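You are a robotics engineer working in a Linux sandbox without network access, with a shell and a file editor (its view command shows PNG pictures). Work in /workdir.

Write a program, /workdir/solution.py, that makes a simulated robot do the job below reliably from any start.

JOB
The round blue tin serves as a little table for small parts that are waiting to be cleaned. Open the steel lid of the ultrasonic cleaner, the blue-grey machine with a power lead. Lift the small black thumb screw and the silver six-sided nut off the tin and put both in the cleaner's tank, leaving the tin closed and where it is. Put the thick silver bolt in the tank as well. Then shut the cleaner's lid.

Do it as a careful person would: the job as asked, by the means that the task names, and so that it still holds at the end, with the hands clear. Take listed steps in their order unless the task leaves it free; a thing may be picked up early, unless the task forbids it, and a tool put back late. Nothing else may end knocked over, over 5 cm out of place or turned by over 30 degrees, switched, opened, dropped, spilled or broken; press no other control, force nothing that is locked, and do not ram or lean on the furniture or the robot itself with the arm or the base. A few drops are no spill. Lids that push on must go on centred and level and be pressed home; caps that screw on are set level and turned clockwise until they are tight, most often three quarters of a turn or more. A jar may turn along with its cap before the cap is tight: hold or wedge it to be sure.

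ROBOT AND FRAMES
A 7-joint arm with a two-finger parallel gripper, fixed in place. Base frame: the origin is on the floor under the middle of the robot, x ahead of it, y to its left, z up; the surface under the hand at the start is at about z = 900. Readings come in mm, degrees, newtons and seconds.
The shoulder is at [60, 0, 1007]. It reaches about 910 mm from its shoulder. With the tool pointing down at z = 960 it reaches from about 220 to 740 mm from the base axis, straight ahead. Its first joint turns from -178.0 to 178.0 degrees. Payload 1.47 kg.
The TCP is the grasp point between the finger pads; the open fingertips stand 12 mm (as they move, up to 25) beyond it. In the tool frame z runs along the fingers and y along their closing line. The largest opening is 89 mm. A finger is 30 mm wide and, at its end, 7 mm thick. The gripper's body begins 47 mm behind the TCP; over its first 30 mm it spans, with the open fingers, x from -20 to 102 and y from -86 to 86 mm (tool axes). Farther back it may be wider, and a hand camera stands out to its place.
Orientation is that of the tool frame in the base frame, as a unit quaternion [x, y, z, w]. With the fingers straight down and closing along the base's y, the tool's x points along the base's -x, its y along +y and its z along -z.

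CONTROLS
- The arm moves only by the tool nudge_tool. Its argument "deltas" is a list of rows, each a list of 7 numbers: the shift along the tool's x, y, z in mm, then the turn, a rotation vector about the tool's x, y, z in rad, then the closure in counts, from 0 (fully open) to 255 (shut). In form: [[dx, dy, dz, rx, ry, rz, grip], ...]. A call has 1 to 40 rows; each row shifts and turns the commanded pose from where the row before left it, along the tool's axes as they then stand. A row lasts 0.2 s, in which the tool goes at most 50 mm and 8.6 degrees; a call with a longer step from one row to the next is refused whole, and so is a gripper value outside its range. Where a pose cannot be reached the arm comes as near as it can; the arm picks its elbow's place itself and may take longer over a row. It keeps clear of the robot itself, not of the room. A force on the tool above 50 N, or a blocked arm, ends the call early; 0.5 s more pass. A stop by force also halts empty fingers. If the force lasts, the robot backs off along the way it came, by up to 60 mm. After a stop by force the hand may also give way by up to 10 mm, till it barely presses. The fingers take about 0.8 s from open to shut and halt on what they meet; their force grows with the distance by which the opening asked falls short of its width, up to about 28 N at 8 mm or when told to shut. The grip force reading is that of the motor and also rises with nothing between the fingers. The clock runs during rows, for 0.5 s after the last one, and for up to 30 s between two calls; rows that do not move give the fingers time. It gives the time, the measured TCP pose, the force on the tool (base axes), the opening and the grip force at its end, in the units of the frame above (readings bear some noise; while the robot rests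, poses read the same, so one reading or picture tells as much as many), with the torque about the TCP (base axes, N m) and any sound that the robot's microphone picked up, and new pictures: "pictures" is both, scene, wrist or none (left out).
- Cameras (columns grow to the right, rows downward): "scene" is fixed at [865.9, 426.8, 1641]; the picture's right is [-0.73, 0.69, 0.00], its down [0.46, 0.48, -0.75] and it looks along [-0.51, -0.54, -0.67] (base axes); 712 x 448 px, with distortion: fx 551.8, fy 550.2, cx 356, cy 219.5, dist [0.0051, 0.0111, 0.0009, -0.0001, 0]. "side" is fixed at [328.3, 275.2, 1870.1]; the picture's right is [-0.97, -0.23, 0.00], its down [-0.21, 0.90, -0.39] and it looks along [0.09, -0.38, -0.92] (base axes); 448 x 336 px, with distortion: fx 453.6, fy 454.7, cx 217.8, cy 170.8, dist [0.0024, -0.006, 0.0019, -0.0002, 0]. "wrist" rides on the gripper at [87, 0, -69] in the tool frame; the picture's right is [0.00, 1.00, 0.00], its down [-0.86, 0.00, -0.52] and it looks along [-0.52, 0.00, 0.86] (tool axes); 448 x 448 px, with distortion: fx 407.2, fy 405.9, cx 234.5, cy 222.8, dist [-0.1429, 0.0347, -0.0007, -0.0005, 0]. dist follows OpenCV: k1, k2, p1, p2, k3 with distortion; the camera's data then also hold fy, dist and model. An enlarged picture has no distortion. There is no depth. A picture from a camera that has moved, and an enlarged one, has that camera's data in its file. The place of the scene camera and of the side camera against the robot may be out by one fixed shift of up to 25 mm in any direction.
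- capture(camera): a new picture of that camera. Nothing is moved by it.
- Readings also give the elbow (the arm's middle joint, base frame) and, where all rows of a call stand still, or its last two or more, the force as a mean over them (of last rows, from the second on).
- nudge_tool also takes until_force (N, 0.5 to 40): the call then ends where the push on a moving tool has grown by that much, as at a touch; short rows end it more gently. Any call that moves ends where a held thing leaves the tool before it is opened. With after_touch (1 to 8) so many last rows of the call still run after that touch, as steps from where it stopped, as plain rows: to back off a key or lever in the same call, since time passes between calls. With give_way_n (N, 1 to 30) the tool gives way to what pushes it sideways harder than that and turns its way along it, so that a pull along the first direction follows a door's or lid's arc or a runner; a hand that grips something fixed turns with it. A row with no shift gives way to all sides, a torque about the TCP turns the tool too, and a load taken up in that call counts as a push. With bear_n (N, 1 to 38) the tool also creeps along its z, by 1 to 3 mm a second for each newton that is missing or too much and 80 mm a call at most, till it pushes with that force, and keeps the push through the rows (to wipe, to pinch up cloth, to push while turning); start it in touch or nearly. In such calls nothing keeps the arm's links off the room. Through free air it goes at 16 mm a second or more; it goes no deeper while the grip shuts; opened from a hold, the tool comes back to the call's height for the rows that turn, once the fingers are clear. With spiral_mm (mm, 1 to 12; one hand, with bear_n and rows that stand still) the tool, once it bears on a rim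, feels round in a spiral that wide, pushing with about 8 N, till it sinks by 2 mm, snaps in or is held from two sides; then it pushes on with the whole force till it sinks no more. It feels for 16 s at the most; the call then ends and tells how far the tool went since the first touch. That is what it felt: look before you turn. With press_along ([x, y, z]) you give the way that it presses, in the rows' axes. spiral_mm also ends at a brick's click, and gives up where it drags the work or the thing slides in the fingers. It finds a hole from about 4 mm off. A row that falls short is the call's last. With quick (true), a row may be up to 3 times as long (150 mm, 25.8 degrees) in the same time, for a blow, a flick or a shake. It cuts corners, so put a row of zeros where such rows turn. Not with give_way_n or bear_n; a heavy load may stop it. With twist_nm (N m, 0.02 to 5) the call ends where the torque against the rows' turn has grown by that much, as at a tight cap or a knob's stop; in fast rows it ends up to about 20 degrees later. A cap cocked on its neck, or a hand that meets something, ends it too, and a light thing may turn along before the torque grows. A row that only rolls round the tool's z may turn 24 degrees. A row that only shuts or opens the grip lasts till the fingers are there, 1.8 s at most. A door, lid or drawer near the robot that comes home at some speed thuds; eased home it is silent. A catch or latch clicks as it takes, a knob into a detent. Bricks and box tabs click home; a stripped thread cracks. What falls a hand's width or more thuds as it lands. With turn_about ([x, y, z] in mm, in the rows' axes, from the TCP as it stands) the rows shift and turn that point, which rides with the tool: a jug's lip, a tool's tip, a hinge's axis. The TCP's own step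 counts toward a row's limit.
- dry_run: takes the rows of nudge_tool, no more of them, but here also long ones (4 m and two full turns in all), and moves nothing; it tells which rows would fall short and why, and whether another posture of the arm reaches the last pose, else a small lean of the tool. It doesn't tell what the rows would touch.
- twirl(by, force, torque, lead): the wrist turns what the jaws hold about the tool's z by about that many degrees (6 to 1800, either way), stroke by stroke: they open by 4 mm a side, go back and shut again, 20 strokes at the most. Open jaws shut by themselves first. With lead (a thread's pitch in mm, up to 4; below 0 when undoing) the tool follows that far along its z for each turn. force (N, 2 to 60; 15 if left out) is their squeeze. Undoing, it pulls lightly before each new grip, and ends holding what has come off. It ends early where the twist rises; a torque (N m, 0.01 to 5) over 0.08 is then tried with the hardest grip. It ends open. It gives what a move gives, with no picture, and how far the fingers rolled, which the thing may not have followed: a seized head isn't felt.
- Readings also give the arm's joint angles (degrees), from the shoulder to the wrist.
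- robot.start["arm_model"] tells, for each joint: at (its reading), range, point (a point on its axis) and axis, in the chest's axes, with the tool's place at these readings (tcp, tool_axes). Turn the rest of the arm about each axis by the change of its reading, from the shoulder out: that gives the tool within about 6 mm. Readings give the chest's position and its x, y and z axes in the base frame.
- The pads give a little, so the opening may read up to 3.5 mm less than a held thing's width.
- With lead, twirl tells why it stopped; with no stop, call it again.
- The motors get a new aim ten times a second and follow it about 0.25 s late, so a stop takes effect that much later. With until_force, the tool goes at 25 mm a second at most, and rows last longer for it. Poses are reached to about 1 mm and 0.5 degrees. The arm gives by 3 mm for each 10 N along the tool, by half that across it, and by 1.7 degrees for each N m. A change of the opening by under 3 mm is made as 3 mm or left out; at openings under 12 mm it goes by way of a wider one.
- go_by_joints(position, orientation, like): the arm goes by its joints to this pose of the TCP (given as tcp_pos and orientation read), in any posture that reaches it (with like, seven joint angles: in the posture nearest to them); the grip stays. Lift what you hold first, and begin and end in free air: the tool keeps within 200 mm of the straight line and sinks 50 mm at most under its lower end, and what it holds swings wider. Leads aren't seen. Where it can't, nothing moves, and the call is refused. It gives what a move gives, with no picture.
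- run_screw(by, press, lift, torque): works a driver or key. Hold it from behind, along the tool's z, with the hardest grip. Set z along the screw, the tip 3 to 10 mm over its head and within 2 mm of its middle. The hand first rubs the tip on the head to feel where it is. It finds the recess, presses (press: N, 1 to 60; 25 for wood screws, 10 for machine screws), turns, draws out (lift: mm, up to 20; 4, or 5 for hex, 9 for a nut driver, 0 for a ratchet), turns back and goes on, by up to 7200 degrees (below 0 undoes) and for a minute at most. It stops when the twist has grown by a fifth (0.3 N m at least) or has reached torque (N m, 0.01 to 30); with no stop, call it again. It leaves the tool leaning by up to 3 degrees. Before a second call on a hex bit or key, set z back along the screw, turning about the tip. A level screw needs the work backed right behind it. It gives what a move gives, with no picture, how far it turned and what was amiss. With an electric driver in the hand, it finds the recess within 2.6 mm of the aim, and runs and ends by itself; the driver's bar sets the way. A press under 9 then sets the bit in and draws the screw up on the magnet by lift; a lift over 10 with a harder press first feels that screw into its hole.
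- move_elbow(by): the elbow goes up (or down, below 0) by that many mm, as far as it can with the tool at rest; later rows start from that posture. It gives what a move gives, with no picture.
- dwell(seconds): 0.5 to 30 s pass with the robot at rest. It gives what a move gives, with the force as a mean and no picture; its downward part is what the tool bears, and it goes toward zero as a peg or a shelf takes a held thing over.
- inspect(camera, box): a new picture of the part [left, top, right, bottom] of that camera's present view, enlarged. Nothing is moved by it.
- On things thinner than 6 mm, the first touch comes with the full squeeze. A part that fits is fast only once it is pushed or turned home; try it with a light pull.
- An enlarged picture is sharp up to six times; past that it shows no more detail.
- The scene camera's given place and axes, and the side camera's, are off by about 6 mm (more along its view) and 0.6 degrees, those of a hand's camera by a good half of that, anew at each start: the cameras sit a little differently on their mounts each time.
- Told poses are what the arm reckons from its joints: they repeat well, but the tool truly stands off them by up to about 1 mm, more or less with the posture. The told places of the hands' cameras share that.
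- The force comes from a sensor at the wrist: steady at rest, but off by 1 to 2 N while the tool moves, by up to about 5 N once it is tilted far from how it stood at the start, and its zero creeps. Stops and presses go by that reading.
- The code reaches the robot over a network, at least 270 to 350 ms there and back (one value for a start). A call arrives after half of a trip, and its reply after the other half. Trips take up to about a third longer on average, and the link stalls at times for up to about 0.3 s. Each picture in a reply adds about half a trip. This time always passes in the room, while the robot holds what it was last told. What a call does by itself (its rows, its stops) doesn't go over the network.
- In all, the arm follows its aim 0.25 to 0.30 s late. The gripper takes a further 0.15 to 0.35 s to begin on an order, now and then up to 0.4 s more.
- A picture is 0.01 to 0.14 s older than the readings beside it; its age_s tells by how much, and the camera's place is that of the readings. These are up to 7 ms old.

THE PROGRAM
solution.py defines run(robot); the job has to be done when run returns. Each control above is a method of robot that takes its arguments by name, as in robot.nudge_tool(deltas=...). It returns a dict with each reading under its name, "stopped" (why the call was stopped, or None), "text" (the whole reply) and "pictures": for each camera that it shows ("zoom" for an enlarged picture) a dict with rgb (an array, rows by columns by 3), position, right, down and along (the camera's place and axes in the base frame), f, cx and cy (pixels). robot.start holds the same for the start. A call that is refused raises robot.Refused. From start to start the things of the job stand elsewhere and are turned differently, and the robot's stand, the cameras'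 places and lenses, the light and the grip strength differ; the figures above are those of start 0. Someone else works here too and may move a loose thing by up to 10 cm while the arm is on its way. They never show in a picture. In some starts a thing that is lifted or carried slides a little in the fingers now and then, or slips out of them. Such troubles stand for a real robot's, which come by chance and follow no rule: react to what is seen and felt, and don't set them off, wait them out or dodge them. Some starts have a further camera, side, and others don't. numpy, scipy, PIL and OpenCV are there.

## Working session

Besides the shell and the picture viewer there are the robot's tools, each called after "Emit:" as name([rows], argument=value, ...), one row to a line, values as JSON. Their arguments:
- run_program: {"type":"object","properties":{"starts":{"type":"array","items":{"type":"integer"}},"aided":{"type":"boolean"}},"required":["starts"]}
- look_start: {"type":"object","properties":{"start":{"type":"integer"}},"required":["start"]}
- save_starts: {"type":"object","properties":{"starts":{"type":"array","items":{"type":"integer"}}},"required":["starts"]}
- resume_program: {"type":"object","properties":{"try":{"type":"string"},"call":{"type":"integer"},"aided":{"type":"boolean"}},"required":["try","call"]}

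Start 0 reads:
time: 0.0
tcp_pos: [391.7, 7.8, 1236.3]
orientation: [0.0, 1.0, 0.001, 0.001]
contact_force: [0.0, 0.0, 0.0]
wrist_torque: [0.0, 0.0, 0.0]
opening: 88.7
grasp_force: 0.1
joint angles: [-96.5, -46.6, 42.9, 86.6, 37.2, 124.9, 139.5]
elbow: [116.9, 181.0, 1235.9]
chest position: [0.2, 0.1, 1007.0]
chest axes: [[1.0, 0.0, 0.0], [0.0, 1.0, 0.0], [0.0, 0.0, 1.0]]
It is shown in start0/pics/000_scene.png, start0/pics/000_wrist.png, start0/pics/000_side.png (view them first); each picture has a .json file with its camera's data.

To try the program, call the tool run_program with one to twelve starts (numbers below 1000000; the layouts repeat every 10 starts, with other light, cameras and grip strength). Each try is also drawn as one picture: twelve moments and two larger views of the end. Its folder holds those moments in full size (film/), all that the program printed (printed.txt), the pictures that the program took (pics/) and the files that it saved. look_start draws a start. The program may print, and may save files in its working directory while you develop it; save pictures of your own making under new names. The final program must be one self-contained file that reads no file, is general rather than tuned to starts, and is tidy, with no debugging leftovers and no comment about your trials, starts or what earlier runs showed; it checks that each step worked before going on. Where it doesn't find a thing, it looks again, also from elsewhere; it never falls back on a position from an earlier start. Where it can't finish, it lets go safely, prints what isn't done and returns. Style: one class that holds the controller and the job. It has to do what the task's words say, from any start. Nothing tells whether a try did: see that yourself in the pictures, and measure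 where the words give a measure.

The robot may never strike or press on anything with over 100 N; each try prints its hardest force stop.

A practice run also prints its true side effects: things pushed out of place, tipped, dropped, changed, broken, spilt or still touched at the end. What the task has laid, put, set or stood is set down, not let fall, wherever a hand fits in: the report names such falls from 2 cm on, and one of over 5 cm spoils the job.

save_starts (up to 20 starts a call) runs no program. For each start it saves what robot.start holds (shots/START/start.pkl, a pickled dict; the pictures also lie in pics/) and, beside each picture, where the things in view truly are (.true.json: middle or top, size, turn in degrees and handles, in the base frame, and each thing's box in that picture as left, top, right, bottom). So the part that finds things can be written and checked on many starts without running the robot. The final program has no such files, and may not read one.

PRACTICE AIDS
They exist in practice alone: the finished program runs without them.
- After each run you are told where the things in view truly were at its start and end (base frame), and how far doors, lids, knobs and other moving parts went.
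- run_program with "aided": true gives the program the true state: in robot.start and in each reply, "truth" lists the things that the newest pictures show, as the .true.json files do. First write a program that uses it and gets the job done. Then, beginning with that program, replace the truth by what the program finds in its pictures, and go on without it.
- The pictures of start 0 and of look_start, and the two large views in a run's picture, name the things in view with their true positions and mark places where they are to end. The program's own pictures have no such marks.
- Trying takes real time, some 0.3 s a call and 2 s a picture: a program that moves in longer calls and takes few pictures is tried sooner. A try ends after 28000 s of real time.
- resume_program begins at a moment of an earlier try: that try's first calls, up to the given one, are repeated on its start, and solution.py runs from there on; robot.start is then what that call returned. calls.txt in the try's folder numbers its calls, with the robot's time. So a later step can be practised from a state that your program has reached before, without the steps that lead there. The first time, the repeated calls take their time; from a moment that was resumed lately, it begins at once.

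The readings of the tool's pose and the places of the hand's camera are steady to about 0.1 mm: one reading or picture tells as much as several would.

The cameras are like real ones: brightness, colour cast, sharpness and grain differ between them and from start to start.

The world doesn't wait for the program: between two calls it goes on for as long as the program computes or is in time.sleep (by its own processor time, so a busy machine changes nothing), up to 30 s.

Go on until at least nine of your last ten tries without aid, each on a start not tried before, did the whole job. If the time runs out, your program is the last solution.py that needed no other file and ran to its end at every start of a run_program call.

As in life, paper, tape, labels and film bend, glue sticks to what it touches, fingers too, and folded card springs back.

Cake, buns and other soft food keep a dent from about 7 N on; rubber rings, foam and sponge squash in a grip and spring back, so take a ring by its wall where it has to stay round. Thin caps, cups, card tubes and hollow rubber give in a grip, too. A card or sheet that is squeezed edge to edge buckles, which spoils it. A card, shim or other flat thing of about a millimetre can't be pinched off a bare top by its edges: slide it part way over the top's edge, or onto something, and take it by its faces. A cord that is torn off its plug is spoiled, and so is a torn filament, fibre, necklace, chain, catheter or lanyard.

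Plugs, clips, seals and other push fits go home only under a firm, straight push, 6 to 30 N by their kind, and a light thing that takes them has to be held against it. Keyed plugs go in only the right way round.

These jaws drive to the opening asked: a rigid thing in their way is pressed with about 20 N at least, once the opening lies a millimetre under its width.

```bash
cd /workdir; ls -laR . | head -50; cat start0/pics/*.json; nproc; free -g; python3 -c "import cv2, numpy, scipy; print(cv2.__version__, numpy.__version__, scipy.__version__)"; pip list 2>/dev/null
```

```text
.:
total 16
drwxr-xr-x  4 agent agent 4096 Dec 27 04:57 .
drwxr-xr-x 22 root  root  4096 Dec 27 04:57 ..
drwxr-xr-x  2 agent agent 4096 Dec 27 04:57 pics
drwxr-xr-x  3 agent agent 4096 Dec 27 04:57 start0

./pics:
total 8
drwxr-xr-x 2 agent agent 4096 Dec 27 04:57 .
drwxr-xr-x 4 agent agent 4096 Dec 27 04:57 ..

./start0:
total 12
drwxr-xr-x 3 agent agent 4096 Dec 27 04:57 .
drwxr-xr-x 4 agent agent 4096 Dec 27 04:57 ..
drwxr-xr-x 2 agent agent 4096 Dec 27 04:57 pics

./start0/pics:
total 948
drwxr-xr-x 2 agent agent   4096 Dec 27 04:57 .
drwxr-xr-x 3 agent agent   4096 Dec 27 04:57 ..
-rw-r--r-- 1 agent agent    274 Jan  1  1970 000_scene.json
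-rw-r--r-- 1 agent agent 467719 Jan  1  1970 000_scene.png
-rw-r--r-- 1 agent agent    274 Jan  1  1970 000_side.json
-rw-r--r-- 1 agent agent 244124 Jan  1  1970 000_side.png
-rw-r--r-- 1 agent agent    273 Jan  1  1970 000_wrist.json
-rw-r--r-- 1 agent agent 230135 Jan  1  1970 000_wrist.png
{"position": [865.9, 426.8, 1641.0], "right": [-0.7267, 0.6869, 0.0], "down": [0.4581, 0.4847, -0.7451], "along": [-0.5118, -0.5415, -0.6669], "f": 551.8, "cx": 356.0, "cy": 219.5, "fy": 550.2, "dist": [0.0051, 0.0111, 0.0009, -0.0001, 0], "model": "radial", "age_s": 0.037}{"position": [328.3, 275.2, 1870.1], "right": [-0.9724, -0.2332, 0.0], "down": [-0.215, 0.8968, -0.3866], "along": [0.0901, -0.3759, -0.9223], "f": 453.6, "cx": 217.8, "cy": 170.8, "fy": 454.7, "dist": [0.0024, -0.006, 0.0019, -0.0002, 0], "model": "radial", "age_s": 0.047}{"position": [304.6, 8.2, 1306.1], "right": [-0.0001, 1.0, -0.0006], "down": [0.8546, 0.0004, 0.5194], "along": [0.5194, -0.0004, -0.8546], "f": 407.2, "cx": 234.5, "cy": 222.8, "fy": 405.9, "dist": [-0.1429, 0.0347, -0.0007, -0.0005, 0], "model": "radial", "age_s": 0.026}2
               total        used        free      shared  buff/cache   available
Mem:               3           0           3           0           0           3
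Swap:              0           0           0
4.12.0 2.3.5 1.16.1
```

View /workdir/start0/pics/000_scene.png

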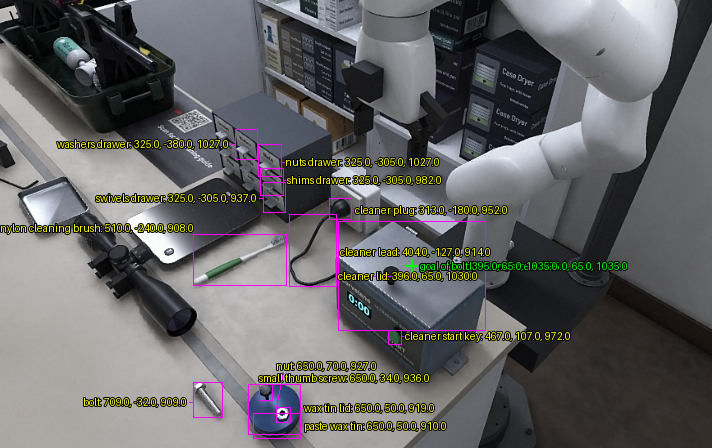

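View /workdir/start0/pics/000_wrist.png

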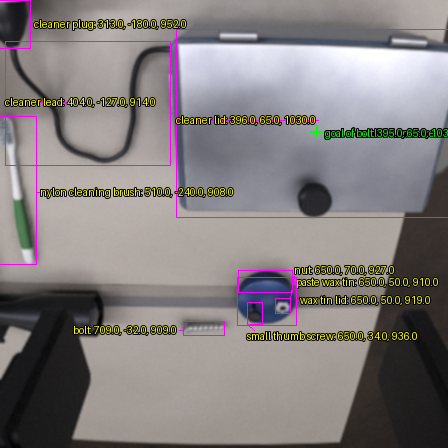

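View /workdir/start0/pics/000_side.png

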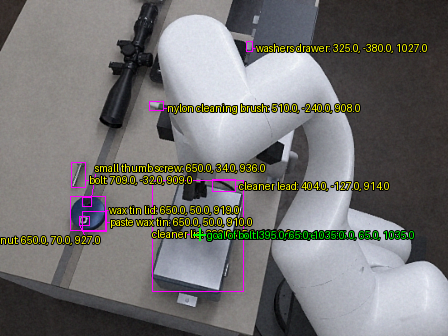

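Emit:
save_starts(starts=[0,1,2,3,4,5,6,7,8,9,10,11,12,13,14,15,16,17,18,19])

```text
shots/0: start.pkl, pics/000_scene.true.json, pics/000_wrist.true.json, pics/000_side.true.json
shots/1: start.pkl, pics/000_scene.true.json, pics/000_wrist.true.json, pics/000_side.true.json
shots/2: start.pkl, pics/000_scene.true.json, pics/000_wrist.true.json, pics/000_side.true.json
shots/3: start.pkl, pics/000_scene.true.json, pics/000_wrist.true.json, pics/000_side.true.json
shots/4: start.pkl, pics/000_scene.true.json, pics/000_wrist.true.json, pics/000_side.true.json
shots/5: start.pkl, pics/000_scene.true.json, pics/000_wrist.true.json, pics/000_side.true.json
shots/6: start.pkl, pics/000_scene.true.json, pics/000_wrist.true.json, pics/000_side.true.json
shots/7: start.pkl, pics/000_scene.true.json, pics/000_wrist.true.json, pics/000_side.true.json
shots/8: start.pkl, pics/000_scene.true.json, pics/000_wrist.true.json, pics/000_side.true.json
shots/9: start.pkl, pics/000_scene.true.json, pics/000_wrist.true.json, pics/000_side.true.json
shots/10: start.pkl, pics/000_scene.true.json, pics/000_wrist.true.json, pics/000_side.true.json
shots/11: start.pkl, pics/000_scene.true.json, pics/000_wrist.true.json, pics/000_side.true.json
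shots/12: start.pkl, pics/000_scene.true.json, pics/000_wrist.true.json, pics/000_side.true.json
shots/13: start.pkl, pics/000_scene.true.json, pics/000_wrist.true.json, pics/000_side.true.json
shots/14: start.pkl, pics/000_scene.true.json, pics/000_wrist.true.json, pics/000_side.true.json
shots/15: start.pkl, pics/000_scene.true.json, pics/000_wrist.true.json, pics/000_side.true.json
shots/16: start.pkl, pics/000_scene.true.json, pics/000_wrist.true.json, pics/000_side.true.json
shots/17: start.pkl, pics/000_scene.true.json, pics/000_wrist.true.json, pics/000_side.true.json
shots/18: start.pkl, pics/000_scene.true.json, pics/000_wrist.true.json, pics/000_side.true.json
shots/19: start.pkl, pics/000_scene.true.json, pics/000_wrist.true.json, pics/000_side.true.json
```

```bash
cd /workdir; ls -R shots/0; cat shots/0/pics/000_scene.true.json; echo; python3 -c "
import pickle
d=pickle.load(open('shots/0/start.pkl','rb'))
for k,v in d.items():
    if k=='pictures':
        for c,p in v.items(): print(c,{a:(b if a!='rgb' else b.shape) for a,b in p.items()})
    else: print(k,v)
"
```

```text
shots/0:
pics
start.pkl

shots/0/pics:
000_scene.json
000_scene.png
000_scene.true.json
000_side.json
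000_side.png
000_side.true.json
000_wrist.json
000_wrist.png
000_wrist.true.json
{"time_s": 0.0, "things": [{"name": "cleaner lid", "centre": [396.0, 65.0, 1030.0], "moves": "turns", "axis": [0.0, -1.0, 0.0], "pivot": [328.0, 65.0, 1030.0], "now": -0.0, "shut_open": [0.0, 100.0], "box": [338, 221, 485, 330]}, {"name": "small thumb screw", "centre": [650.0, 34.0, 936.0], "size": [16.0, 17.0, 26.0], "yaw": 90.0, "tilt": 0, "foot_top_z": [923.0, 950.0], "box": [259, 384, 272, 400]}, {"name": "nut", "centre": [650.0, 70.0, 927.0], "size": [19.0, 16.0, 8.0], "yaw": 90.0, "tilt": 0, "foot_top_z": [923.0, 931.0], "box": [276, 407, 290, 422]}, {"name": "bolt", "centre": [709.0, -32.0, 909.0], "size": [58.0, 20.0, 17.0], "yaw": 89.0, "tilt": 0, "foot_top_z": [900.0, 917.0], "box": [193, 382, 222, 417]}, {"name": "paste wax tin", "centre": [650.0, 50.0, 910.0], "size": [70.0, 70.0, 20.0], "yaw": 90.0, "tilt": 0, "foot_top_z": [900.0, 919.0], "box": [253, 413, 300, 438]}, {"name": "cleaner start key", "centre": [467.0, 107.0, 972.0], "moves": "slides", "axis": [-1.0, 0.0, 0.0], "now": -0.0, "shut_open": [0.0, 3.0], "box": [388, 330, 401, 344]}, {"name": "cleaner plug", "centre": [313.0, -180.0, 952.0], "size": [36.0, 36.0, 55.0], "yaw": 90.0, "tilt": 90, "foot_top_z": [934.0, 970.0], "box": [329, 198, 351, 219]}, {"name": "cleaner lead", "centre": [404.0, -127.0, 914.0], "corners": [[342.0, -180.0, 952.0], [448.0, -171.0, 903.0], [455.0, -107.0, 903.0], [350.0, -36.0, 928.0]], "top_z": 952.0, "box": [289, 214, 336, 286]}, {"name": "nuts drawer", "centre": [325.0, -305.0, 1027.0], "moves": "slides", "axis": [1.0, 0.0, 0.0], "now": 0.0, "shut_open": [0.0, 85.0], "box": [258, 144, 281, 176]}, {"name": "shims drawer", "centre": [325.0, -305.0, 982.0], "moves": "slides", "axis": [1.0, 0.0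, 0.0], "now": 0.0, "shut_open": [0.0, 85.0], "box": [260, 168, 283, 195]}, {"name": "wax tin lid", "centre": [650.0, 50.0, 919.0], "size": [74.0, 74.0, 8.0], "yaw": 90.0, "tilt": 0, "foot_top_z": [915.0, 923.0], "box": [248, 384, 300, 434]}, {"name": "nylon cleaning brush", "centre": [510.0, -240.0, 908.0], "size": [190.0, 15.0, 17.0], "yaw": 174.0, "tilt": 0, "foot_top_z": [900.0, 917.0], "handles": [[548.0, -244.0, 904.0]], "box": [193, 234, 286, 285]}, {"name": "swivels drawer", "centre": [325.0, -305.0, 937.0], "moves": "slides", "axis": [1.0, 0.0, 0.0], "now": 0.0, "shut_open": [0.0, 85.0], "box": [263, 182, 285, 212]}, {"name": "washers drawer", "centre": [325.0, -380.0, 1027.0], "moves": "slides", "axis": [1.0, 0.0, 0.0], "now": 0.0, "shut_open": [0.0, 85.0], "box": [235, 129, 257, 159]}]}
stopped None
text time: 0.0
tcp_pos: [391.7, 7.8, 1236.3]
orientation: [0.0, 1.0, 0.001, 0.001]
contact_force: [0.0, 0.0, 0.0]
wrist_torque: [0.0, 0.0, 0.0]
opening: 88.7
grasp_force: 0.1
joint angles: [-96.5, -46.6, 42.9, 86.6, 37.2, 124.9, 139.5]
elbow: [116.9, 181.0, 1235.9]
chest position: [0.2, 0.1, 1007.0]
chest axes: [[1.0, 0.0, 0.0], [0.0, 1.0, 0.0], [0.0, 0.0, 1.0]]
time 0.0
tcp_pos [391.7, 7.8, 1236.3]
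orientation [0.0, 1.0, 0.001, 0.001]
contact_force [0.0, 0.0, 0.0]
wrist_torque [0.0, 0.0, 0.0]
opening 88.7
grasp_force 0.1
joint angles [-96.5, -46.6, 42.9, 86.6, 37.2, 124.9, 139.5]
elbow [116.9, 181.0, 1235.9]
chest position [0.2, 0.1, 1007.0]
chest axes [[1.0, 0.0, 0.0], [0.0, 1.0, 0.0], [0.0, 0.0, 1.0]]
scene {'position': array([ 865.9,  426.8, 1641. ]), 'right': array([-0.7267,  0.6869,  0.    ]), 'down': array([ 0.4581,  0.4847, -0.7451]), 'along': array([-0.5118, -0.5415, -0.6669]), 'f': 551.8, 'cx': 356.0, 'cy': 219.5, 'fy': 550.2, 'dist': array([ 0.0051,  0.0111,  0.0009, -0.0001,  0.    ]), 'model': 'radial', 'age_s': 0.037, 'rgb': (448, 712, 3)}
wrist {'position': array([ 304.6,    8.2, 1306.1]), 'right': array([-1.e-04,  1.e+00, -6.e-04]), 'down': array([8.546e-01, 4.000e-04, 5.194e-01]), 'along': array([ 5.194e-01, -4.000e-04, -8.546e-01]), 'f': 407.2, 'cx': 234.5, 'cy': 222.8, 'fy': 405.9, 'dist': array([-0.1429,  0.0347, -0.0007, -0.0005,  0.    ]), 'model': 'radial', 'age_s': 0.026, 'rgb': (448, 448, 3)}
side {'position': array([ 328.3,  275.2, 1870.1]), 'right': array([-0.9724, -0.2332,  0.    ]), 'down': array([-0.215 ,  0.8968, -0.3866]), 'along': array([ 0.0901, -0.3759, -0.9223]), 'f': 453.6, 'cx': 217.8, 'cy': 170.8, 'fy': 454.7, 'dist': array([ 0.0024, -0.006 ,  0.0019, -0.0002,  0.    ]), 'model': 'radial', 'age_s': 0.047, 'rgb': (336, 448, 3)}
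arm_model {'at': [-96.47, -46.55, 42.85, 86.58, 37.18, 124.88, 139.45], 'range': [[-175.0, 175.0], [-116.0, 118.0], [-175.0, 175.0], [-3.0, 181.0], [-175.0, 175.0], [-95.0, 178.0], [-175.0, 175.0]], 'point': [[60.0, 0.0, 0.0], [60.0, 0.0, 0.0], [84.0, 211.4, 201.5], [116.5, 181.0, 229.4], [333.2, 56.8, 476.2], [333.2, 56.8, 476.2], [391.2, 7.5, 379.2]], 'axis': [[0.0, 0.0, 1.0], [0.9936, -0.1127, 0.0], [0.0818, 0.7214, 0.6877], [0.7811, 0.3821, -0.4937], [0.6227, -0.5336, 0.5723], [0.6494, 0.7604, 0.0023], [0.0018, 0.0014, -1.0]], 'slides': [False, False, False, False, False, False, False], 'tcp': [391.5, 7.8, 229.4], 'tool_axes': [[-1.0, -0.0009, -0.0018], [-0.0009, 1.0, 0.0014], [0.0018, 0.0014, -1.0]]}
```

```bash
cd /workdir; cat > summ.py <<'E'
import pickle,json,numpy as np,cv2
for s in range(20):
    d=pickle.load(open(f'shots/{s}/start.pkl','rb'))
    th={}
    for c in d['pictures']:
        for t in json.load(open(f'shots/{s}/pics/000_{c}.true.json'))['things']: th[t['name']]=t
    print('==',s,list(d['pictures']),d['tcp_pos'],d['orientation'],d['joint angles'],d['chest position'], d['pictures']['scene']['position'])
    for n,t in th.items():
        if n in('cleaner lid','small thumb screw','nut','bolt','paste wax tin','wax tin lid','cleaner start key') or s<2:
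            print('   ',{k:v for k,v in t.items() if k not in('box',)})
    print('    others',[n for n in th if n not in ('cleaner lid','small thumb screw','nut','bolt','paste wax tin','wax tin lid','cleaner start key')])
for c in ('scene','wrist','side'):
  for b in (0,10):
    ims=[]
    for s in range(b,b+10):
        d=pickle.load(open(f'shots/{s}/start.pkl','rb'))
        im=d['pictures'][c]['rgb'][:,:,::-1].copy()
        cv2.putText(im,str(s),(5,25),0,0.8,(0,255,255),2)
        ims.append(im)
    if c=='scene':
        cv2.imwrite(f'm_{c}_{b}a.png',np.vstack([np.hstack(ims[i:i+2]) for i in range(0,6,2)]))
        cv2.imwrite(f'm_{c}_{b}b.png',np.vstack([np.hstack(ims[i:i+2]) for i in range(6,10,2)]))
    else:
        ims+= [ims[0]*0]*2
        cv2.imwrite(f'm_{c}_{b}.png',np.vstack([np.hstack(ims[i:i+4]) for i in range(0,12,4)]))
E
python3 summ.py
```

```text
== 0 ['scene', 'wrist', 'side'] [391.7, 7.8, 1236.3] [0.0, 1.0, 0.001, 0.001] [-96.5, -46.6, 42.9, 86.6, 37.2, 124.9, 139.5] [0.2, 0.1, 1007.0] [ 865.9  426.8 1641. ]
    {'name': 'cleaner lid', 'centre': [396.0, 65.0, 1030.0], 'moves': 'turns', 'axis': [0.0, -1.0, 0.0], 'pivot': [328.0, 65.0, 1030.0], 'now': -0.0, 'shut_open': [0.0, 100.0]}
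    {'name': 'small thumb screw', 'centre': [650.0, 34.0, 936.0], 'size': [16.0, 17.0, 26.0], 'yaw': 90.0, 'tilt': 0, 'foot_top_z': [923.0, 950.0]}
    {'name': 'nut', 'centre': [650.0, 70.0, 927.0], 'size': [19.0, 16.0, 8.0], 'yaw': 90.0, 'tilt': 0, 'foot_top_z': [923.0, 931.0]}
    {'name': 'bolt', 'centre': [709.0, -32.0, 909.0], 'size': [58.0, 20.0, 17.0], 'yaw': 89.0, 'tilt': 0, 'foot_top_z': [900.0, 917.0]}
    {'name': 'paste wax tin', 'centre': [650.0, 50.0, 910.0], 'size': [70.0, 70.0, 20.0], 'yaw': 90.0, 'tilt': 0, 'foot_top_z': [900.0, 919.0]}
    {'name': 'cleaner start key', 'centre': [467.0, 107.0, 972.0], 'moves': 'slides', 'axis': [-1.0, 0.0, 0.0], 'now': -0.0, 'shut_open': [0.0, 3.0]}
    {'name': 'cleaner plug', 'centre': [313.0, -180.0, 952.0], 'size': [36.0, 36.0, 55.0], 'yaw': 90.0, 'tilt': 90, 'foot_top_z': [934.0, 970.0]}
    {'name': 'cleaner lead', 'centre': [404.0, -127.0, 914.0], 'corners': [[342.0, -180.0, 952.0], [448.0, -171.0, 903.0], [455.0, -107.0, 903.0], [350.0, -36.0, 928.0]], 'top_z': 952.0}
    {'name': 'nuts drawer', 'centre': [325.0, -305.0, 1027.0], 'moves': 'slides', 'axis': [1.0, 0.0, 0.0], 'now': 0.0, 'shut_open': [0.0, 85.0]}
    {'name': 'shims drawer', 'centre': [325.0, -305.0, 982.0], 'moves': 'slides', 'axis': [1.0, 0.0, 0.0], 'now': 0.0, 'shut_open': [0.0, 85.0]}
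    {'name': 'wax tin lid', 'centre': [650.0, 50.0, 919.0], 'size': [74.0, 74.0, 8.0], 'yaw': 90.0, 'tilt': 0, 'foot_top_z': [915.0, 923.0]}
    {'name': 'nylon cleaning brush', 'centre': [510.0, -240.0, 908.0], 'size': [190.0, 15.0, 17.0], 'yaw': 174.0, 'tilt': 0, 'foot_top_z': [900.0, 917.0], 'handles': [[548.0, -244.0, 904.0]]}
    {'name': 'swivels drawer', 'centre': [325.0, -305.0, 937.0], 'moves': 'slides', 'axis': [1.0, 0.0, 0.0], 'now': 0.0, 'shut_open': [0.0, 85.0]}
    {'name': 'washers drawer', 'centre': [325.0, -380.0, 1027.0], 'moves': 'slides', 'axis': [1.0, 0.0, 0.0], 'now': 0.0, 'shut_open': [0.0, 85.0]}
    others ['cleaner plug', 'cleaner lead', 'nuts drawer', 'shims drawer', 'nylon cleaning brush', 'swivels drawer', 'washers drawer']
== 1 ['scene', 'wrist', 'side'] [239.4, 309.8, 1261.1] [0.0, 1.0, 0.0, 0.0] [59.1, -11.0, 0.7, 78.4, 0.1, 112.6, -120.2] [0.0, 0.1, 1007.1] [ 449.   805.6 1741.9]
    {'name': 'cleaner lid', 'centre': [199.0, 432.0, 1030.0], 'moves': 'turns', 'axis': [0.71, -0.71, 0.0], 'pivot': [151.0, 384.0, 1030.0], 'now': -0.0, 'shut_open': [0.0, 100.0]}
    {'name': 'small thumb screw', 'centre': [400.0, 590.0, 936.0], 'size': [16.0, 17.0, 26.0], 'yaw': 135.0, 'tilt': 0, 'foot_top_z': [923.0, 950.0]}
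    {'name': 'nut', 'centre': [375.0, 615.0, 927.0], 'size': [19.0, 16.0, 8.0], 'yaw': 135.0, 'tilt': 0, 'foot_top_z': [923.0, 931.0]}
    {'name': 'bolt', 'centre': [496.0, 385.0, 909.0], 'size': [58.0, 20.0, 17.0], 'yaw': -12.0, 'tilt': 0, 'foot_top_z': [900.0, 917.0]}
    {'name': 'paste wax tin', 'centre': [389.0, 601.0, 910.0], 'size': [70.0, 70.0, 20.0], 'yaw': 135.0, 'tilt': 0, 'foot_top_z': [900.0, 919.0]}
    {'name': 'cleaner plug', 'centre': [313.0, 200.0, 952.0], 'size': [36.0, 36.0, 55.0], 'yaw': 135.0, 'tilt': 90, 'foot_top_z': [934.0, 970.0]}
    {'name': 'nuts drawer', 'centre': [410.0, 120.0, 1027.0], 'moves': 'slides', 'axis': [0.71, 0.71, 0.0], 'now': 0.0, 'shut_open': [0.0, 85.0]}
    {'name': 'cleaner start key', 'centre': [219.0, 512.0, 972.0], 'moves': 'slides', 'axis': [-0.71, -0.71, 0.0], 'now': -0.0, 'shut_open': [0.0, 3.0]}
    {'name': 'cleaner lead', 'centre': [340.0, 301.0, 914.0], 'corners': [[333.0, 220.0, 952.0], [402.0, 302.0, 903.0], [362.0, 352.0, 903.0], [238.0, 328.0, 928.0]], 'top_z': 952.0}
    {'name': 'shims drawer', 'centre': [410.0, 120.0, 982.0], 'moves': 'slides', 'axis': [0.71, 0.71, 0.0], 'now': 0.0, 'shut_open': [0.0, 85.0]}
    {'name': 'washers drawer', 'centre': [463.0, 67.0, 1027.0], 'moves': 'slides', 'axis': [0.71, 0.71, 0.0], 'now': 0.0, 'shut_open': [0.0, 85.0]}
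    {'name': 'swivels drawer', 'centre': [410.0, 120.0, 937.0], 'moves': 'slides', 'axis': [0.71, 0.71, 0.0], 'now': 0.0, 'shut_open': [0.0, 85.0]}
    {'name': 'studs drawer', 'centre': [463.0, 67.0, 982.0], 'moves': 'slides', 'axis': [0.71, 0.71, 0.0], 'now': 0.0, 'shut_open': [0.0, 85.0]}
    {'name': 'nylon cleaning brush', 'centre': [495.0, 297.0, 908.0], 'size': [190.0, 15.0, 17.0], 'yaw': -141.0, 'tilt': 0, 'foot_top_z': [900.0, 917.0], 'handles': [[524.0, 321.0, 904.0]]}
    others ['cleaner plug', 'nuts drawer', 'cleaner lead', 'shims drawer', 'washers drawer', 'swivels drawer', 'studs drawer', 'nylon cleaning brush']
== 2 ['scene', 'wrist', 'side'] [91.3, 306.7, 1300.6] [-0.001, 1.0, 0.0, -0.001] [82.7, -14.2, 1.0, 73.1, 0.4, 121.1, -96.2] [-0.1, 0.2, 1007.1] [ -76.6  983.3 1537.8]
    {'name': 'cleaner lid', 'centre': [199.0, 432.0, 1030.0], 'moves': 'turns', 'axis': [0.71, -0.71, 0.0], 'pivot': [151.0, 384.0, 1030.0], 'now': -0.0, 'shut_open': [0.0, 100.0]}
    {'name': 'small thumb screw', 'centre': [400.0, 590.0, 936.0], 'size': [16.0, 17.0, 26.0], 'yaw': 135.0, 'tilt': 0, 'foot_top_z': [923.0, 950.0]}
    {'name': 'nut', 'centre': [375.0, 615.0, 927.0], 'size': [19.0, 16.0, 8.0], 'yaw': 135.0, 'tilt': 0, 'foot_top_z': [923.0, 931.0]}
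    {'name': 'bolt', 'centre': [316.0, 554.0, 909.0], 'size': [58.0, 20.0, 17.0], 'yaw': 27.0, 'tilt': 0, 'foot_top_z': [900.0, 917.0]}
    {'name': 'paste wax tin', 'centre': [389.0, 601.0, 910.0], 'size': [70.0, 70.0, 20.0], 'yaw': 135.0, 'tilt': 0, 'foot_top_z': [900.0, 919.0]}
    {'name': 'cleaner start key', 'centre': [219.0, 512.0, 972.0], 'moves': 'slides', 'axis': [-0.71, -0.71, 0.0], 'now': -0.0, 'shut_open': [0.0, 3.0]}
    others ['cleaner plug']
== 3 ['scene', 'wrist', 'side'] [-30.6, 390.7, 1245.3] [0.001, 1.0, -0.002, 0.001] [98.2, -4.4, 4.5, 74.6, 0.3, 110.0, -77.1] [0.1, 0.1, 1006.9] [ 354.8 -129.3 1674.9]
    {'name': 'cleaner lid', 'centre': [269.0, 361.0, 1030.0], 'moves': 'turns', 'axis': [0.71, -0.71, 0.0], 'pivot': [221.0, 313.0, 1030.0], 'now': -0.0, 'shut_open': [0.0, 100.0]}
    {'name': 'small thumb screw', 'centre': [471.0, 519.0, 936.0], 'size': [16.0, 17.0, 26.0], 'yaw': 135.0, 'tilt': 0, 'foot_top_z': [923.0, 950.0]}
    {'name': 'nut', 'centre': [445.0, 544.0, 927.0], 'size': [19.0, 16.0, 8.0], 'yaw': 135.0, 'tilt': 0, 'foot_top_z': [923.0, 931.0]}
    {'name': 'bolt', 'centre': [393.0, 593.0, 909.0], 'size': [58.0, 20.0, 17.0], 'yaw': -11.0, 'tilt': 0, 'foot_top_z': [900.0, 917.0]}
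    {'name': 'paste wax tin', 'centre': [460.0, 530.0, 910.0], 'size': [70.0, 70.0, 20.0], 'yaw': 135.0, 'tilt': 0, 'foot_top_z': [900.0, 919.0]}
    others []
== 4 ['scene', 'wrist', 'side'] [343.2, -187.9, 1248.5] [0.001, 1.0, 0.001, 0.0] [-36.2, -15.9, 1.8, 85.5, 0.7, 110.5, 145.9] [0.0, 0.0, 1007.1] [ 543.6 -649.9 1591.1]
    {'name': 'cleaner lid', 'centre': [396.0, 165.0, 1030.0], 'moves': 'turns', 'axis': [0.0, -1.0, 0.0], 'pivot': [328.0, 165.0, 1030.0], 'now': -0.0, 'shut_open': [0.0, 100.0]}
    {'name': 'small thumb screw', 'centre': [650.0, 135.0, 936.0], 'size': [16.0, 17.0, 26.0], 'yaw': 90.0, 'tilt': 0, 'foot_top_z': [923.0, 950.0]}
    {'name': 'nut', 'centre': [650.0, 170.0, 927.0], 'size': [19.0, 16.0, 8.0], 'yaw': 90.0, 'tilt': 0, 'foot_top_z': [923.0, 931.0]}
    {'name': 'bolt', 'centre': [736.0, -4.0, 909.0], 'size': [58.0, 20.0, 17.0], 'yaw': 166.0, 'tilt': 0, 'foot_top_z': [900.0, 917.0]}
    {'name': 'paste wax tin', 'centre': [650.0, 150.0, 910.0], 'size': [70.0, 70.0, 20.0], 'yaw': 90.0, 'tilt': 0, 'foot_top_z': [900.0, 919.0]}
    others ['nuts drawer', 'shims drawer', 'studs drawer', 'small parts cabinet', 'swivels drawer', 'cleaner plug', 'jags drawer', 'cleaner lead', 'nylon cleaning brush', 'kitchen scale', 'kitchen scale tare button']
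== 5 ['scene', 'wrist', 'side'] [311.1, 76.8, 1274.9] [0.0, 1.0, 0.0, 0.0] [72.5, -32.7, -26.8, 87.1, -16.6, 121.6, -139.4] [0.0, 0.1, 1006.8] [  -5.4  825.7 1571. ]
    {'name': 'cleaner lid', 'centre': [305.0, 397.0, 1030.0], 'moves': 'turns', 'axis': [0.71, -0.71, 0.0], 'pivot': [257.0, 349.0, 1030.0], 'now': -0.0, 'shut_open': [0.0, 100.0]}
    {'name': 'small thumb screw', 'centre': [506.0, 555.0, 936.0], 'size': [16.0, 17.0, 26.0], 'yaw': 135.0, 'tilt': 0, 'foot_top_z': [923.0, 950.0]}
    {'name': 'nut', 'centre': [481.0, 580.0, 927.0], 'size': [19.0, 16.0, 8.0], 'yaw': 135.0, 'tilt': 0, 'foot_top_z': [923.0, 931.0]}
    {'name': 'bolt', 'centre': [535.0, 332.0, 909.0], 'size': [58.0, 20.0, 17.0], 'yaw': -27.0, 'tilt': 0, 'foot_top_z': [900.0, 917.0]}
    {'name': 'paste wax tin', 'centre': [495.0, 566.0, 910.0], 'size': [70.0, 70.0, 20.0], 'yaw': 135.0, 'tilt': 0, 'foot_top_z': [900.0, 919.0]}
    others ['nuts drawer', 'cleaner plug', 'shims drawer', 'washers drawer', 'studs drawer', 'swivels drawer', 'screws drawer', 'small parts cabinet', 'jags drawer', 'cleaner lead', 'springs drawer']
== 6 ['scene', 'wrist', 'side'] [280.1, -155.2, 1303.9] [0.001, 1.0, 0.0, 0.0] [-36.5, -20.3, 0.8, 77.4, 0.3, 122.8, 144.5] [-0.1, -0.1, 1006.9] [-133.7 -604.7 1736. ]
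    {'name': 'cleaner lid', 'centre': [326.0, -234.0, 1030.0], 'moves': 'turns', 'axis': [-0.71, -0.71, 0.0], 'pivot': [278.0, -186.0, 1030.0], 'now': -0.0, 'shut_open': [0.0, 100.0]}
    {'name': 'small thumb screw', 'centre': [484.0, -436.0, 936.0], 'size': [16.0, 17.0, 26.0], 'yaw': 45.0, 'tilt': 0, 'foot_top_z': [923.0, 950.0]}
    {'name': 'nut', 'centre': [509.0, -410.0, 927.0], 'size': [19.0, 16.0, 8.0], 'yaw': 45.0, 'tilt': 0, 'foot_top_z': [923.0, 931.0]}
    {'name': 'bolt', 'centre': [254.0, -466.0, 909.0], 'size': [58.0, 20.0, 17.0], 'yaw': 33.0, 'tilt': 0, 'foot_top_z': [900.0, 917.0]}
    {'name': 'paste wax tin', 'centre': [495.0, -424.0, 910.0], 'size': [70.0, 70.0, 20.0], 'yaw': 45.0, 'tilt': 0, 'foot_top_z': [900.0, 919.0]}
    {'name': 'cleaner start key', 'centre': [405.0, -254.0, 972.0], 'moves': 'slides', 'axis': [-0.71, 0.71, 0.0], 'now': -0.0, 'shut_open': [0.0, 3.0]}
    others ['cleaner plug']
== 7 ['scene', 'wrist', 'side'] [26.4, 319.3, 1246.8] [0.001, 1.0, -0.001, 0.0] [95.1, -19.4, 0.6, 88.8, 0.2, 110.7, -84.1] [-0.0, 0.0, 1007.0] [ 418.4  957.4 1606.2]
    {'name': 'cleaner lid', 'centre': [199.0, 432.0, 1030.0], 'moves': 'turns', 'axis': [0.71, -0.71, 0.0], 'pivot': [151.0, 384.0, 1030.0], 'now': -0.0, 'shut_open': [0.0, 100.0]}
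    {'name': 'small thumb screw', 'centre': [400.0, 590.0, 936.0], 'size': [16.0, 17.0, 26.0], 'yaw': 135.0, 'tilt': 0, 'foot_top_z': [923.0, 950.0]}
    {'name': 'nut', 'centre': [375.0, 615.0, 927.0], 'size': [19.0, 16.0, 8.0], 'yaw': 135.0, 'tilt': 0, 'foot_top_z': [923.0, 931.0]}
    {'name': 'bolt', 'centre': [496.0, 410.0, 909.0], 'size': [58.0, 20.0, 17.0], 'yaw': -35.0, 'tilt': 0, 'foot_top_z': [900.0, 917.0]}
    {'name': 'paste wax tin', 'centre': [389.0, 601.0, 910.0], 'size': [70.0, 70.0, 20.0], 'yaw': 135.0, 'tilt': 0, 'foot_top_z': [900.0, 919.0]}
    {'name': 'cleaner start key', 'centre': [219.0, 512.0, 972.0], 'moves': 'slides', 'axis': [-0.71, -0.71, 0.0], 'now': -0.0, 'shut_open': [0.0, 3.0]}
    others ['cleaner plug']
== 8 ['scene', 'wrist', 'side'] [303.0, 105.0, 1273.7] [0.0, 1.0, 0.0, 0.0] [70.4, -30.5, -23.9, 87.5, -13.7, 120.1, -137.5] [0.1, -0.1, 1006.9] [ 650.9 -689.1 1648.3]
    {'name': 'cleaner lid', 'centre': [397.0, -163.0, 1030.0], 'moves': 'turns', 'axis': [-0.71, -0.71, 0.0], 'pivot': [349.0, -115.0, 1030.0], 'now': -0.0, 'shut_open': [0.0, 100.0]}
    {'name': 'small thumb screw', 'centre': [555.0, -365.0, 936.0], 'size': [16.0, 17.0, 26.0], 'yaw': 45.0, 'tilt': 0, 'foot_top_z': [923.0, 950.0]}
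    {'name': 'nut', 'centre': [580.0, -339.0, 927.0], 'size': [19.0, 16.0, 8.0], 'yaw': 45.0, 'tilt': 0, 'foot_top_z': [923.0, 931.0]}
    {'name': 'bolt', 'centre': [482.0, -248.0, 909.0], 'size': [58.0, 20.0, 17.0], 'yaw': -133.0, 'tilt': 0, 'foot_top_z': [900.0, 917.0]}
    {'name': 'paste wax tin', 'centre': [566.0, -354.0, 910.0], 'size': [70.0, 70.0, 20.0], 'yaw': 45.0, 'tilt': 0, 'foot_top_z': [900.0, 919.0]}
    others []
== 9 ['scene', 'wrist', 'side'] [355.1, 229.6, 1215.8] [-0.001, 1.0, 0.0, 0.0] [43.5, -13.2, -4.5, 89.1, -1.1, 104.1, -141.2] [-0.1, 0.0, 1007.0] [ 720.6 -506.3 1552.9]
    {'name': 'cleaner lid', 'centre': [396.0, 65.0, 1030.0], 'moves': 'turns', 'axis': [0.0, -1.0, 0.0], 'pivot': [328.0, 65.0, 1030.0], 'now': -0.0, 'shut_open': [0.0, 100.0]}
    {'name': 'small thumb screw', 'centre': [650.0, 35.0, 936.0], 'size': [16.0, 17.0, 26.0], 'yaw': 90.0, 'tilt': 0, 'foot_top_z': [923.0, 950.0]}
    {'name': 'nut', 'centre': [650.0, 70.0, 927.0], 'size': [19.0, 16.0, 8.0], 'yaw': 90.0, 'tilt': 0, 'foot_top_z': [923.0, 931.0]}
    {'name': 'bolt', 'centre': [550.0, -84.0, 909.0], 'size': [58.0, 20.0, 17.0], 'yaw': 47.0, 'tilt': 0, 'foot_top_z': [900.0, 917.0]}
    {'name': 'paste wax tin', 'centre': [650.0, 50.0, 910.0], 'size': [70.0, 70.0, 20.0], 'yaw': 90.0, 'tilt': 0, 'foot_top_z': [900.0, 919.0]}
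    {'name': 'cleaner start key', 'centre': [466.0, 107.0, 972.0], 'moves': 'slides', 'axis': [-1.0, 0.0, 0.0], 'now': -0.0, 'shut_open': [0.0, 3.0]}
    others []
== 10 ['scene', 'wrist', 'side'] [320.1, 12.2, 1271.6] [0.0, 1.0, 0.002, -0.001] [93.6, -46.2, -32.2, 85.6, -30.6, 131.3, -131.4] [-0.0, -0.0, 1007.2] [ 537.   530.2 1717.8]
    {'name': 'cleaner lid', 'centre': [396.0, 65.0, 1030.0], 'moves': 'turns', 'axis': [0.0, -1.0, 0.0], 'pivot': [328.0, 65.0, 1030.0], 'now': -0.0, 'shut_open': [0.0, 100.0]}
    {'name': 'small thumb screw', 'centre': [650.0, 34.0, 936.0], 'size': [16.0, 17.0, 26.0], 'yaw': 90.0, 'tilt': 0, 'foot_top_z': [923.0, 950.0]}
    {'name': 'nut', 'centre': [650.0, 70.0, 927.0], 'size': [19.0, 16.0, 8.0], 'yaw': 90.0, 'tilt': 0, 'foot_top_z': [923.0, 931.0]}
    {'name': 'bolt', 'centre': [709.0, -32.0, 909.0], 'size': [58.0, 20.0, 17.0], 'yaw': 89.0, 'tilt': 0, 'foot_top_z': [900.0, 917.0]}
    {'name': 'paste wax tin', 'centre': [650.0, 50.0, 910.0], 'size': [70.0, 70.0, 20.0], 'yaw': 90.0, 'tilt': 0, 'foot_top_z': [900.0, 919.0]}
    {'name': 'cleaner start key', 'centre': [466.0, 107.0, 972.0], 'moves': 'slides', 'axis': [-1.0, 0.0, 0.0], 'now': -0.0, 'shut_open': [0.0, 3.0]}
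    others ['cleaner plug', 'cleaner lead', 'nuts drawer', 'shims drawer']
== 11 ['scene', 'wrist', 'side'] [-55.4, 391.9, 1216.2] [0.0, 1.0, 0.001, 0.0] [105.6, -6.4, 0.8, 82.3, 0.0, 104.1, -73.7] [-0.1, 0.1, 1006.8] [ 256.7  855.5 1747.6]
    {'name': 'cleaner lid', 'centre': [199.0, 432.0, 1030.0], 'moves': 'turns', 'axis': [0.71, -0.71, 0.0], 'pivot': [151.0, 384.0, 1030.0], 'now': -0.0, 'shut_open': [0.0, 100.0]}
    {'name': 'small thumb screw', 'centre': [400.0, 590.0, 936.0], 'size': [16.0, 17.0, 26.0], 'yaw': 135.0, 'tilt': 0, 'foot_top_z': [923.0, 950.0]}
    {'name': 'nut', 'centre': [375.0, 615.0, 927.0], 'size': [19.0, 16.0, 8.0], 'yaw': 135.0, 'tilt': 0, 'foot_top_z': [923.0, 931.0]}
    {'name': 'bolt', 'centre': [496.0, 385.0, 909.0], 'size': [58.0, 20.0, 17.0], 'yaw': -12.0, 'tilt': 0, 'foot_top_z': [900.0, 917.0]}
    {'name': 'paste wax tin', 'centre': [389.0, 601.0, 910.0], 'size': [70.0, 70.0, 20.0], 'yaw': 135.0, 'tilt': 0, 'foot_top_z': [900.0, 919.0]}
    {'name': 'cleaner start key', 'centre': [219.0, 512.0, 972.0], 'moves': 'slides', 'axis': [-0.71, -0.71, 0.0], 'now': -0.0, 'shut_open': [0.0, 3.0]}
    others []
== 12 ['scene', 'wrist', 'side'] [307.5, 89.7, 1285.8] [0.001, 1.0, 0.001, 0.002] [77.8, -31.5, -27.9, 83.6, -17.1, 123.4, -136.1] [0.1, 0.1, 1007.0] [ 168.2  972.2 1559.9]
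    {'name': 'cleaner lid', 'centre': [199.0, 432.0, 1030.0], 'moves': 'turns', 'axis': [0.71, -0.71, 0.0], 'pivot': [151.0, 384.0, 1030.0], 'now': -0.0, 'shut_open': [0.0, 100.0]}
    {'name': 'small thumb screw', 'centre': [400.0, 590.0, 936.0], 'size': [16.0, 17.0, 26.0], 'yaw': 135.0, 'tilt': 0, 'foot_top_z': [923.0, 950.0]}
    {'name': 'nut', 'centre': [375.0, 615.0, 927.0], 'size': [19.0, 16.0, 8.0], 'yaw': 135.0, 'tilt': 0, 'foot_top_z': [923.0, 931.0]}
    {'name': 'bolt', 'centre': [316.0, 554.0, 909.0], 'size': [58.0, 20.0, 17.0], 'yaw': 27.0, 'tilt': 0, 'foot_top_z': [900.0, 917.0]}
    {'name': 'paste wax tin', 'centre': [389.0, 601.0, 910.0], 'size': [70.0, 70.0, 20.0], 'yaw': 135.0, 'tilt': 0, 'foot_top_z': [900.0, 919.0]}
    others ['nuts drawer', 'washers drawer', 'shims drawer', 'screws drawer', 'studs drawer', 'cleaner plug', 'swivels drawer', 'small parts cabinet', 'springs drawer', 'jags drawer', 'pins drawer']
== 13 ['scene', 'wrist', 'side'] [137.2, 366.8, 1251.7] [0.0, 1.0, 0.0, 0.0] [78.6, -9.0, -0.4, 78.3, 0.0, 110.7, -101.8] [-0.3, 0.0, 1007.0] [ 827.3  358.2 1662.5]
    {'name': 'cleaner lid', 'centre': [269.0, 361.0, 1030.0], 'moves': 'turns', 'axis': [0.71, -0.71, 0.0], 'pivot': [221.0, 313.0, 1030.0], 'now': -0.0, 'shut_open': [0.0, 100.0]}
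    {'name': 'small thumb screw', 'centre': [471.0, 519.0, 936.0], 'size': [16.0, 17.0, 26.0], 'yaw': 135.0, 'tilt': 0, 'foot_top_z': [923.0, 950.0]}
    {'name': 'nut', 'centre': [445.0, 544.0, 927.0], 'size': [19.0, 16.0, 8.0], 'yaw': 135.0, 'tilt': 0, 'foot_top_z': [923.0, 931.0]}
    {'name': 'bolt', 'centre': [393.0, 593.0, 909.0], 'size': [58.0, 20.0, 17.0], 'yaw': -11.0, 'tilt': 0, 'foot_top_z': [900.0, 917.0]}
    {'name': 'paste wax tin', 'centre': [460.0, 530.0, 910.0], 'size': [70.0, 70.0, 20.0], 'yaw': 135.0, 'tilt': 0, 'foot_top_z': [900.0, 919.0]}
    {'name': 'cleaner start key', 'centre': [290.0, 441.0, 972.0], 'moves': 'slides', 'axis': [-0.71, -0.71, 0.0], 'now': -0.0, 'shut_open': [0.0, 3.0]}
    others []
== 14 ['scene', 'wrist', 'side'] [313.5, -67.3, 1305.9] [-0.001, 1.0, 0.0, 0.0] [-41.1, -22.4, 14.6, 77.5, 6.7, 124.1, 156.2] [0.1, -0.3, 1007.0] [ 755.   575.5 1674.1]
    {'name': 'cleaner lid', 'centre': [396.0, 165.0, 1030.0], 'moves': 'turns', 'axis': [0.0, -1.0, 0.0], 'pivot': [328.0, 165.0, 1030.0], 'now': -0.0, 'shut_open': [0.0, 100.0]}
    {'name': 'small thumb screw', 'centre': [650.0, 134.0, 936.0], 'size': [16.0, 17.0, 26.0], 'yaw': 90.0, 'tilt': 0, 'foot_top_z': [923.0, 950.0]}
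    {'name': 'nut', 'centre': [650.0, 170.0, 927.0], 'size': [19.0, 16.0, 8.0], 'yaw': 90.0, 'tilt': 0, 'foot_top_z': [923.0, 931.0]}
    {'name': 'bolt', 'centre': [736.0, -4.0, 909.0], 'size': [58.0, 20.0, 17.0], 'yaw': 166.0, 'tilt': 0, 'foot_top_z': [900.0, 917.0]}
    {'name': 'paste wax tin', 'centre': [650.0, 150.0, 910.0], 'size': [70.0, 70.0, 20.0], 'yaw': 90.0, 'tilt': 0, 'foot_top_z': [900.0, 919.0]}
    others ['nuts drawer', 'washers drawer', 'shims drawer', 'cleaner plug', 'studs drawer', 'swivels drawer', 'screws drawer', 'cleaner lead', 'small parts cabinet', 'jags drawer', 'springs drawer']
== 15 ['scene', 'wrist', 'side'] [347.5, 305.6, 1215.7] [0.0, 1.0, 0.0, 0.0] [40.3, -4.3, 5.9, 79.9, 0.4, 104.3, -133.6] [0.1, 0.1, 1007.1] [1064.4  217.9 1495.1]
    {'name': 'cleaner lid', 'centre': [305.0, 397.0, 1030.0], 'moves': 'turns', 'axis': [0.71, -0.71, 0.0], 'pivot': [257.0, 349.0, 1030.0], 'now': -0.0, 'shut_open': [0.0, 100.0]}
    {'name': 'small thumb screw', 'centre': [506.0, 555.0, 936.0], 'size': [16.0, 17.0, 26.0], 'yaw': 135.0, 'tilt': 0, 'foot_top_z': [923.0, 950.0]}
    {'name': 'nut', 'centre': [481.0, 580.0, 927.0], 'size': [19.0, 16.0, 8.0], 'yaw': 135.0, 'tilt': 0, 'foot_top_z': [923.0, 931.0]}
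    {'name': 'bolt', 'centre': [535.0, 332.0, 909.0], 'size': [58.0, 20.0, 17.0], 'yaw': -27.0, 'tilt': 0, 'foot_top_z': [900.0, 917.0]}
    {'name': 'paste wax tin', 'centre': [495.0, 566.0, 910.0], 'size': [70.0, 70.0, 20.0], 'yaw': 135.0, 'tilt': 0, 'foot_top_z': [900.0, 919.0]}
    {'name': 'cleaner start key', 'centre': [325.0, 476.0, 972.0], 'moves': 'slides', 'axis': [-0.71, -0.71, 0.0], 'now': -0.0, 'shut_open': [0.0, 3.0]}
    {'name': 'wax tin lid', 'centre': [495.0, 566.0, 919.0], 'size': [74.0, 74.0, 8.0], 'yaw': 135.0, 'tilt': 0, 'foot_top_z': [915.0, 923.0]}
    others ['cleaner plug', 'cleaner lead', 'nuts drawer', 'shims drawer', 'swivels drawer', 'washers drawer', 'nylon cleaning brush', 'studs drawer', 'small parts cabinet']
== 16 ['scene', 'wrist', 'side'] [386.6, -64.3, 1261.1] [0.0, 1.0, -0.001, 0.0] [-100.3, -35.9, 45.5, 80.3, 29.8, 122.7, 136.5] [-0.1, -0.2, 1006.9] [  89.5 -726.7 1711.9]
    {'name': 'cleaner lid', 'centre': [326.0, -234.0, 1030.0], 'moves': 'turns', 'axis': [-0.71, -0.71, 0.0], 'pivot': [278.0, -186.0, 1030.0], 'now': -0.0, 'shut_open': [0.0, 100.0]}
    {'name': 'small thumb screw', 'centre': [484.0, -435.0, 936.0], 'size': [16.0, 17.0, 26.0], 'yaw': 45.0, 'tilt': 0, 'foot_top_z': [923.0, 950.0]}
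    {'name': 'nut', 'centre': [509.0, -410.0, 927.0], 'size': [19.0, 16.0, 8.0], 'yaw': 45.0, 'tilt': 0, 'foot_top_z': [923.0, 931.0]}
    {'name': 'bolt', 'centre': [254.0, -466.0, 909.0], 'size': [58.0, 20.0, 17.0], 'yaw': 33.0, 'tilt': 0, 'foot_top_z': [900.0, 917.0]}
    {'name': 'paste wax tin', 'centre': [495.0, -424.0, 910.0], 'size': [70.0, 70.0, 20.0], 'yaw': 45.0, 'tilt': 0, 'foot_top_z': [900.0, 919.0]}
    {'name': 'cleaner start key', 'centre': [406.0, -254.0, 972.0], 'moves': 'slides', 'axis': [-0.71, 0.71, 0.0], 'now': -0.0, 'shut_open': [0.0, 3.0]}
    others []
== 17 ['scene', 'wrist', 'side'] [118.1, 372.9, 1238.1] [0.0, 1.0, -0.001, 0.0] [80.6, -10.1, 0.5, 81.9, 0.0, 108.2, -98.9] [-0.0, -0.0, 1006.9] [ 769.1  652.1 1669.9]
    {'name': 'cleaner lid', 'centre': [199.0, 432.0, 1030.0], 'moves': 'turns', 'axis': [0.71, -0.71, 0.0], 'pivot': [151.0, 384.0, 1030.0], 'now': -0.0, 'shut_open': [0.0, 100.0]}
    {'name': 'small thumb screw', 'centre': [400.0, 590.0, 936.0], 'size': [16.0, 17.0, 26.0], 'yaw': 135.0, 'tilt': 0, 'foot_top_z': [923.0, 950.0]}
    {'name': 'nut', 'centre': [375.0, 615.0, 927.0], 'size': [19.0, 16.0, 8.0], 'yaw': 135.0, 'tilt': 0, 'foot_top_z': [923.0, 931.0]}
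    {'name': 'bolt', 'centre': [496.0, 410.0, 909.0], 'size': [58.0, 20.0, 17.0], 'yaw': -35.0, 'tilt': 0, 'foot_top_z': [900.0, 917.0]}
    {'name': 'paste wax tin', 'centre': [389.0, 601.0, 910.0], 'size': [70.0, 70.0, 20.0], 'yaw': 135.0, 'tilt': 0, 'foot_top_z': [900.0, 919.0]}
    {'name': 'cleaner start key', 'centre': [219.0, 512.0, 972.0], 'moves': 'slides', 'axis': [-0.71, -0.71, 0.0], 'now': -0.0, 'shut_open': [0.0, 3.0]}
    others ['cleaner plug', 'cleaner lead', 'nuts drawer']
== 18 ['scene', 'wrist', 'side'] [245.9, -382.5, 1215.1] [0.0, 1.0, 0.001, 0.0] [-62.4, -3.0, -1.6, 78.8, 0.0, 104.4, 116.0] [-0.1, 0.1, 1006.9] [ 804.8 -265.2 1736.1]
    {'name': 'cleaner lid', 'centre': [397.0, -163.0, 1030.0], 'moves': 'turns', 'axis': [-0.71, -0.71, 0.0], 'pivot': [349.0, -115.0, 1030.0], 'now': -0.0, 'shut_open': [0.0, 100.0]}
    {'name': 'small thumb screw', 'centre': [554.0, -365.0, 936.0], 'size': [16.0, 17.0, 26.0], 'yaw': 45.0, 'tilt': 0, 'foot_top_z': [923.0, 950.0]}
    {'name': 'nut', 'centre': [580.0, -340.0, 927.0], 'size': [19.0, 16.0, 8.0], 'yaw': 45.0, 'tilt': 0, 'foot_top_z': [923.0, 931.0]}
    {'name': 'bolt', 'centre': [481.0, -248.0, 909.0], 'size': [58.0, 20.0, 17.0], 'yaw': -133.0, 'tilt': 0, 'foot_top_z': [900.0, 917.0]}
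    {'name': 'paste wax tin', 'centre': [566.0, -354.0, 910.0], 'size': [70.0, 70.0, 20.0], 'yaw': 45.0, 'tilt': 0, 'foot_top_z': [900.0, 919.0]}
    others ['nuts drawer', 'shims drawer', 'washers drawer', 'cleaner plug', 'cleaner lead', 'studs drawer', 'swivels drawer', 'nylon cleaning brush', 'screws drawer', 'small parts cabinet', 'jags drawer']
== 19 ['scene', 'wrist', 'side'] [318.9, -30.1, 1272.2] [0.0, 1.0, 0.001, 0.001] [90.5, -48.8, -31.7, 84.8, -33.4, 134.1, -136.3] [0.0, -0.0, 1007.1] [ 785.6 -557.4 1523.6]
    {'name': 'cleaner lid', 'centre': [396.0, 65.0, 1030.0], 'moves': 'turns', 'axis': [0.0, -1.0, 0.0], 'pivot': [328.0, 65.0, 1030.0], 'now': -0.0, 'shut_open': [0.0, 100.0]}
    {'name': 'small thumb screw', 'centre': [650.0, 35.0, 936.0], 'size': [16.0, 17.0, 26.0], 'yaw': 90.0, 'tilt': 0, 'foot_top_z': [923.0, 950.0]}
    {'name': 'nut', 'centre': [650.0, 70.0, 927.0], 'size': [19.0, 16.0, 8.0], 'yaw': 90.0, 'tilt': 0, 'foot_top_z': [923.0, 931.0]}
    {'name': 'bolt', 'centre': [550.0, -84.0, 909.0], 'size': [58.0, 20.0, 17.0], 'yaw': 47.0, 'tilt': 0, 'foot_top_z': [900.0, 917.0]}
    {'name': 'paste wax tin', 'centre': [650.0, 50.0, 910.0], 'size': [70.0, 70.0, 20.0], 'yaw': 90.0, 'tilt': 0, 'foot_top_z': [900.0, 919.0]}
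    {'name': 'cleaner start key', 'centre': [466.0, 107.0, 972.0], 'moves': 'slides', 'axis': [-1.0, 0.0, 0.0], 'now': -0.0, 'shut_open': [0.0, 3.0]}
    others ['cleaner plug', 'nuts drawer', 'cleaner lead', 'shims drawer', 'washers drawer', 'swivels drawer']
```

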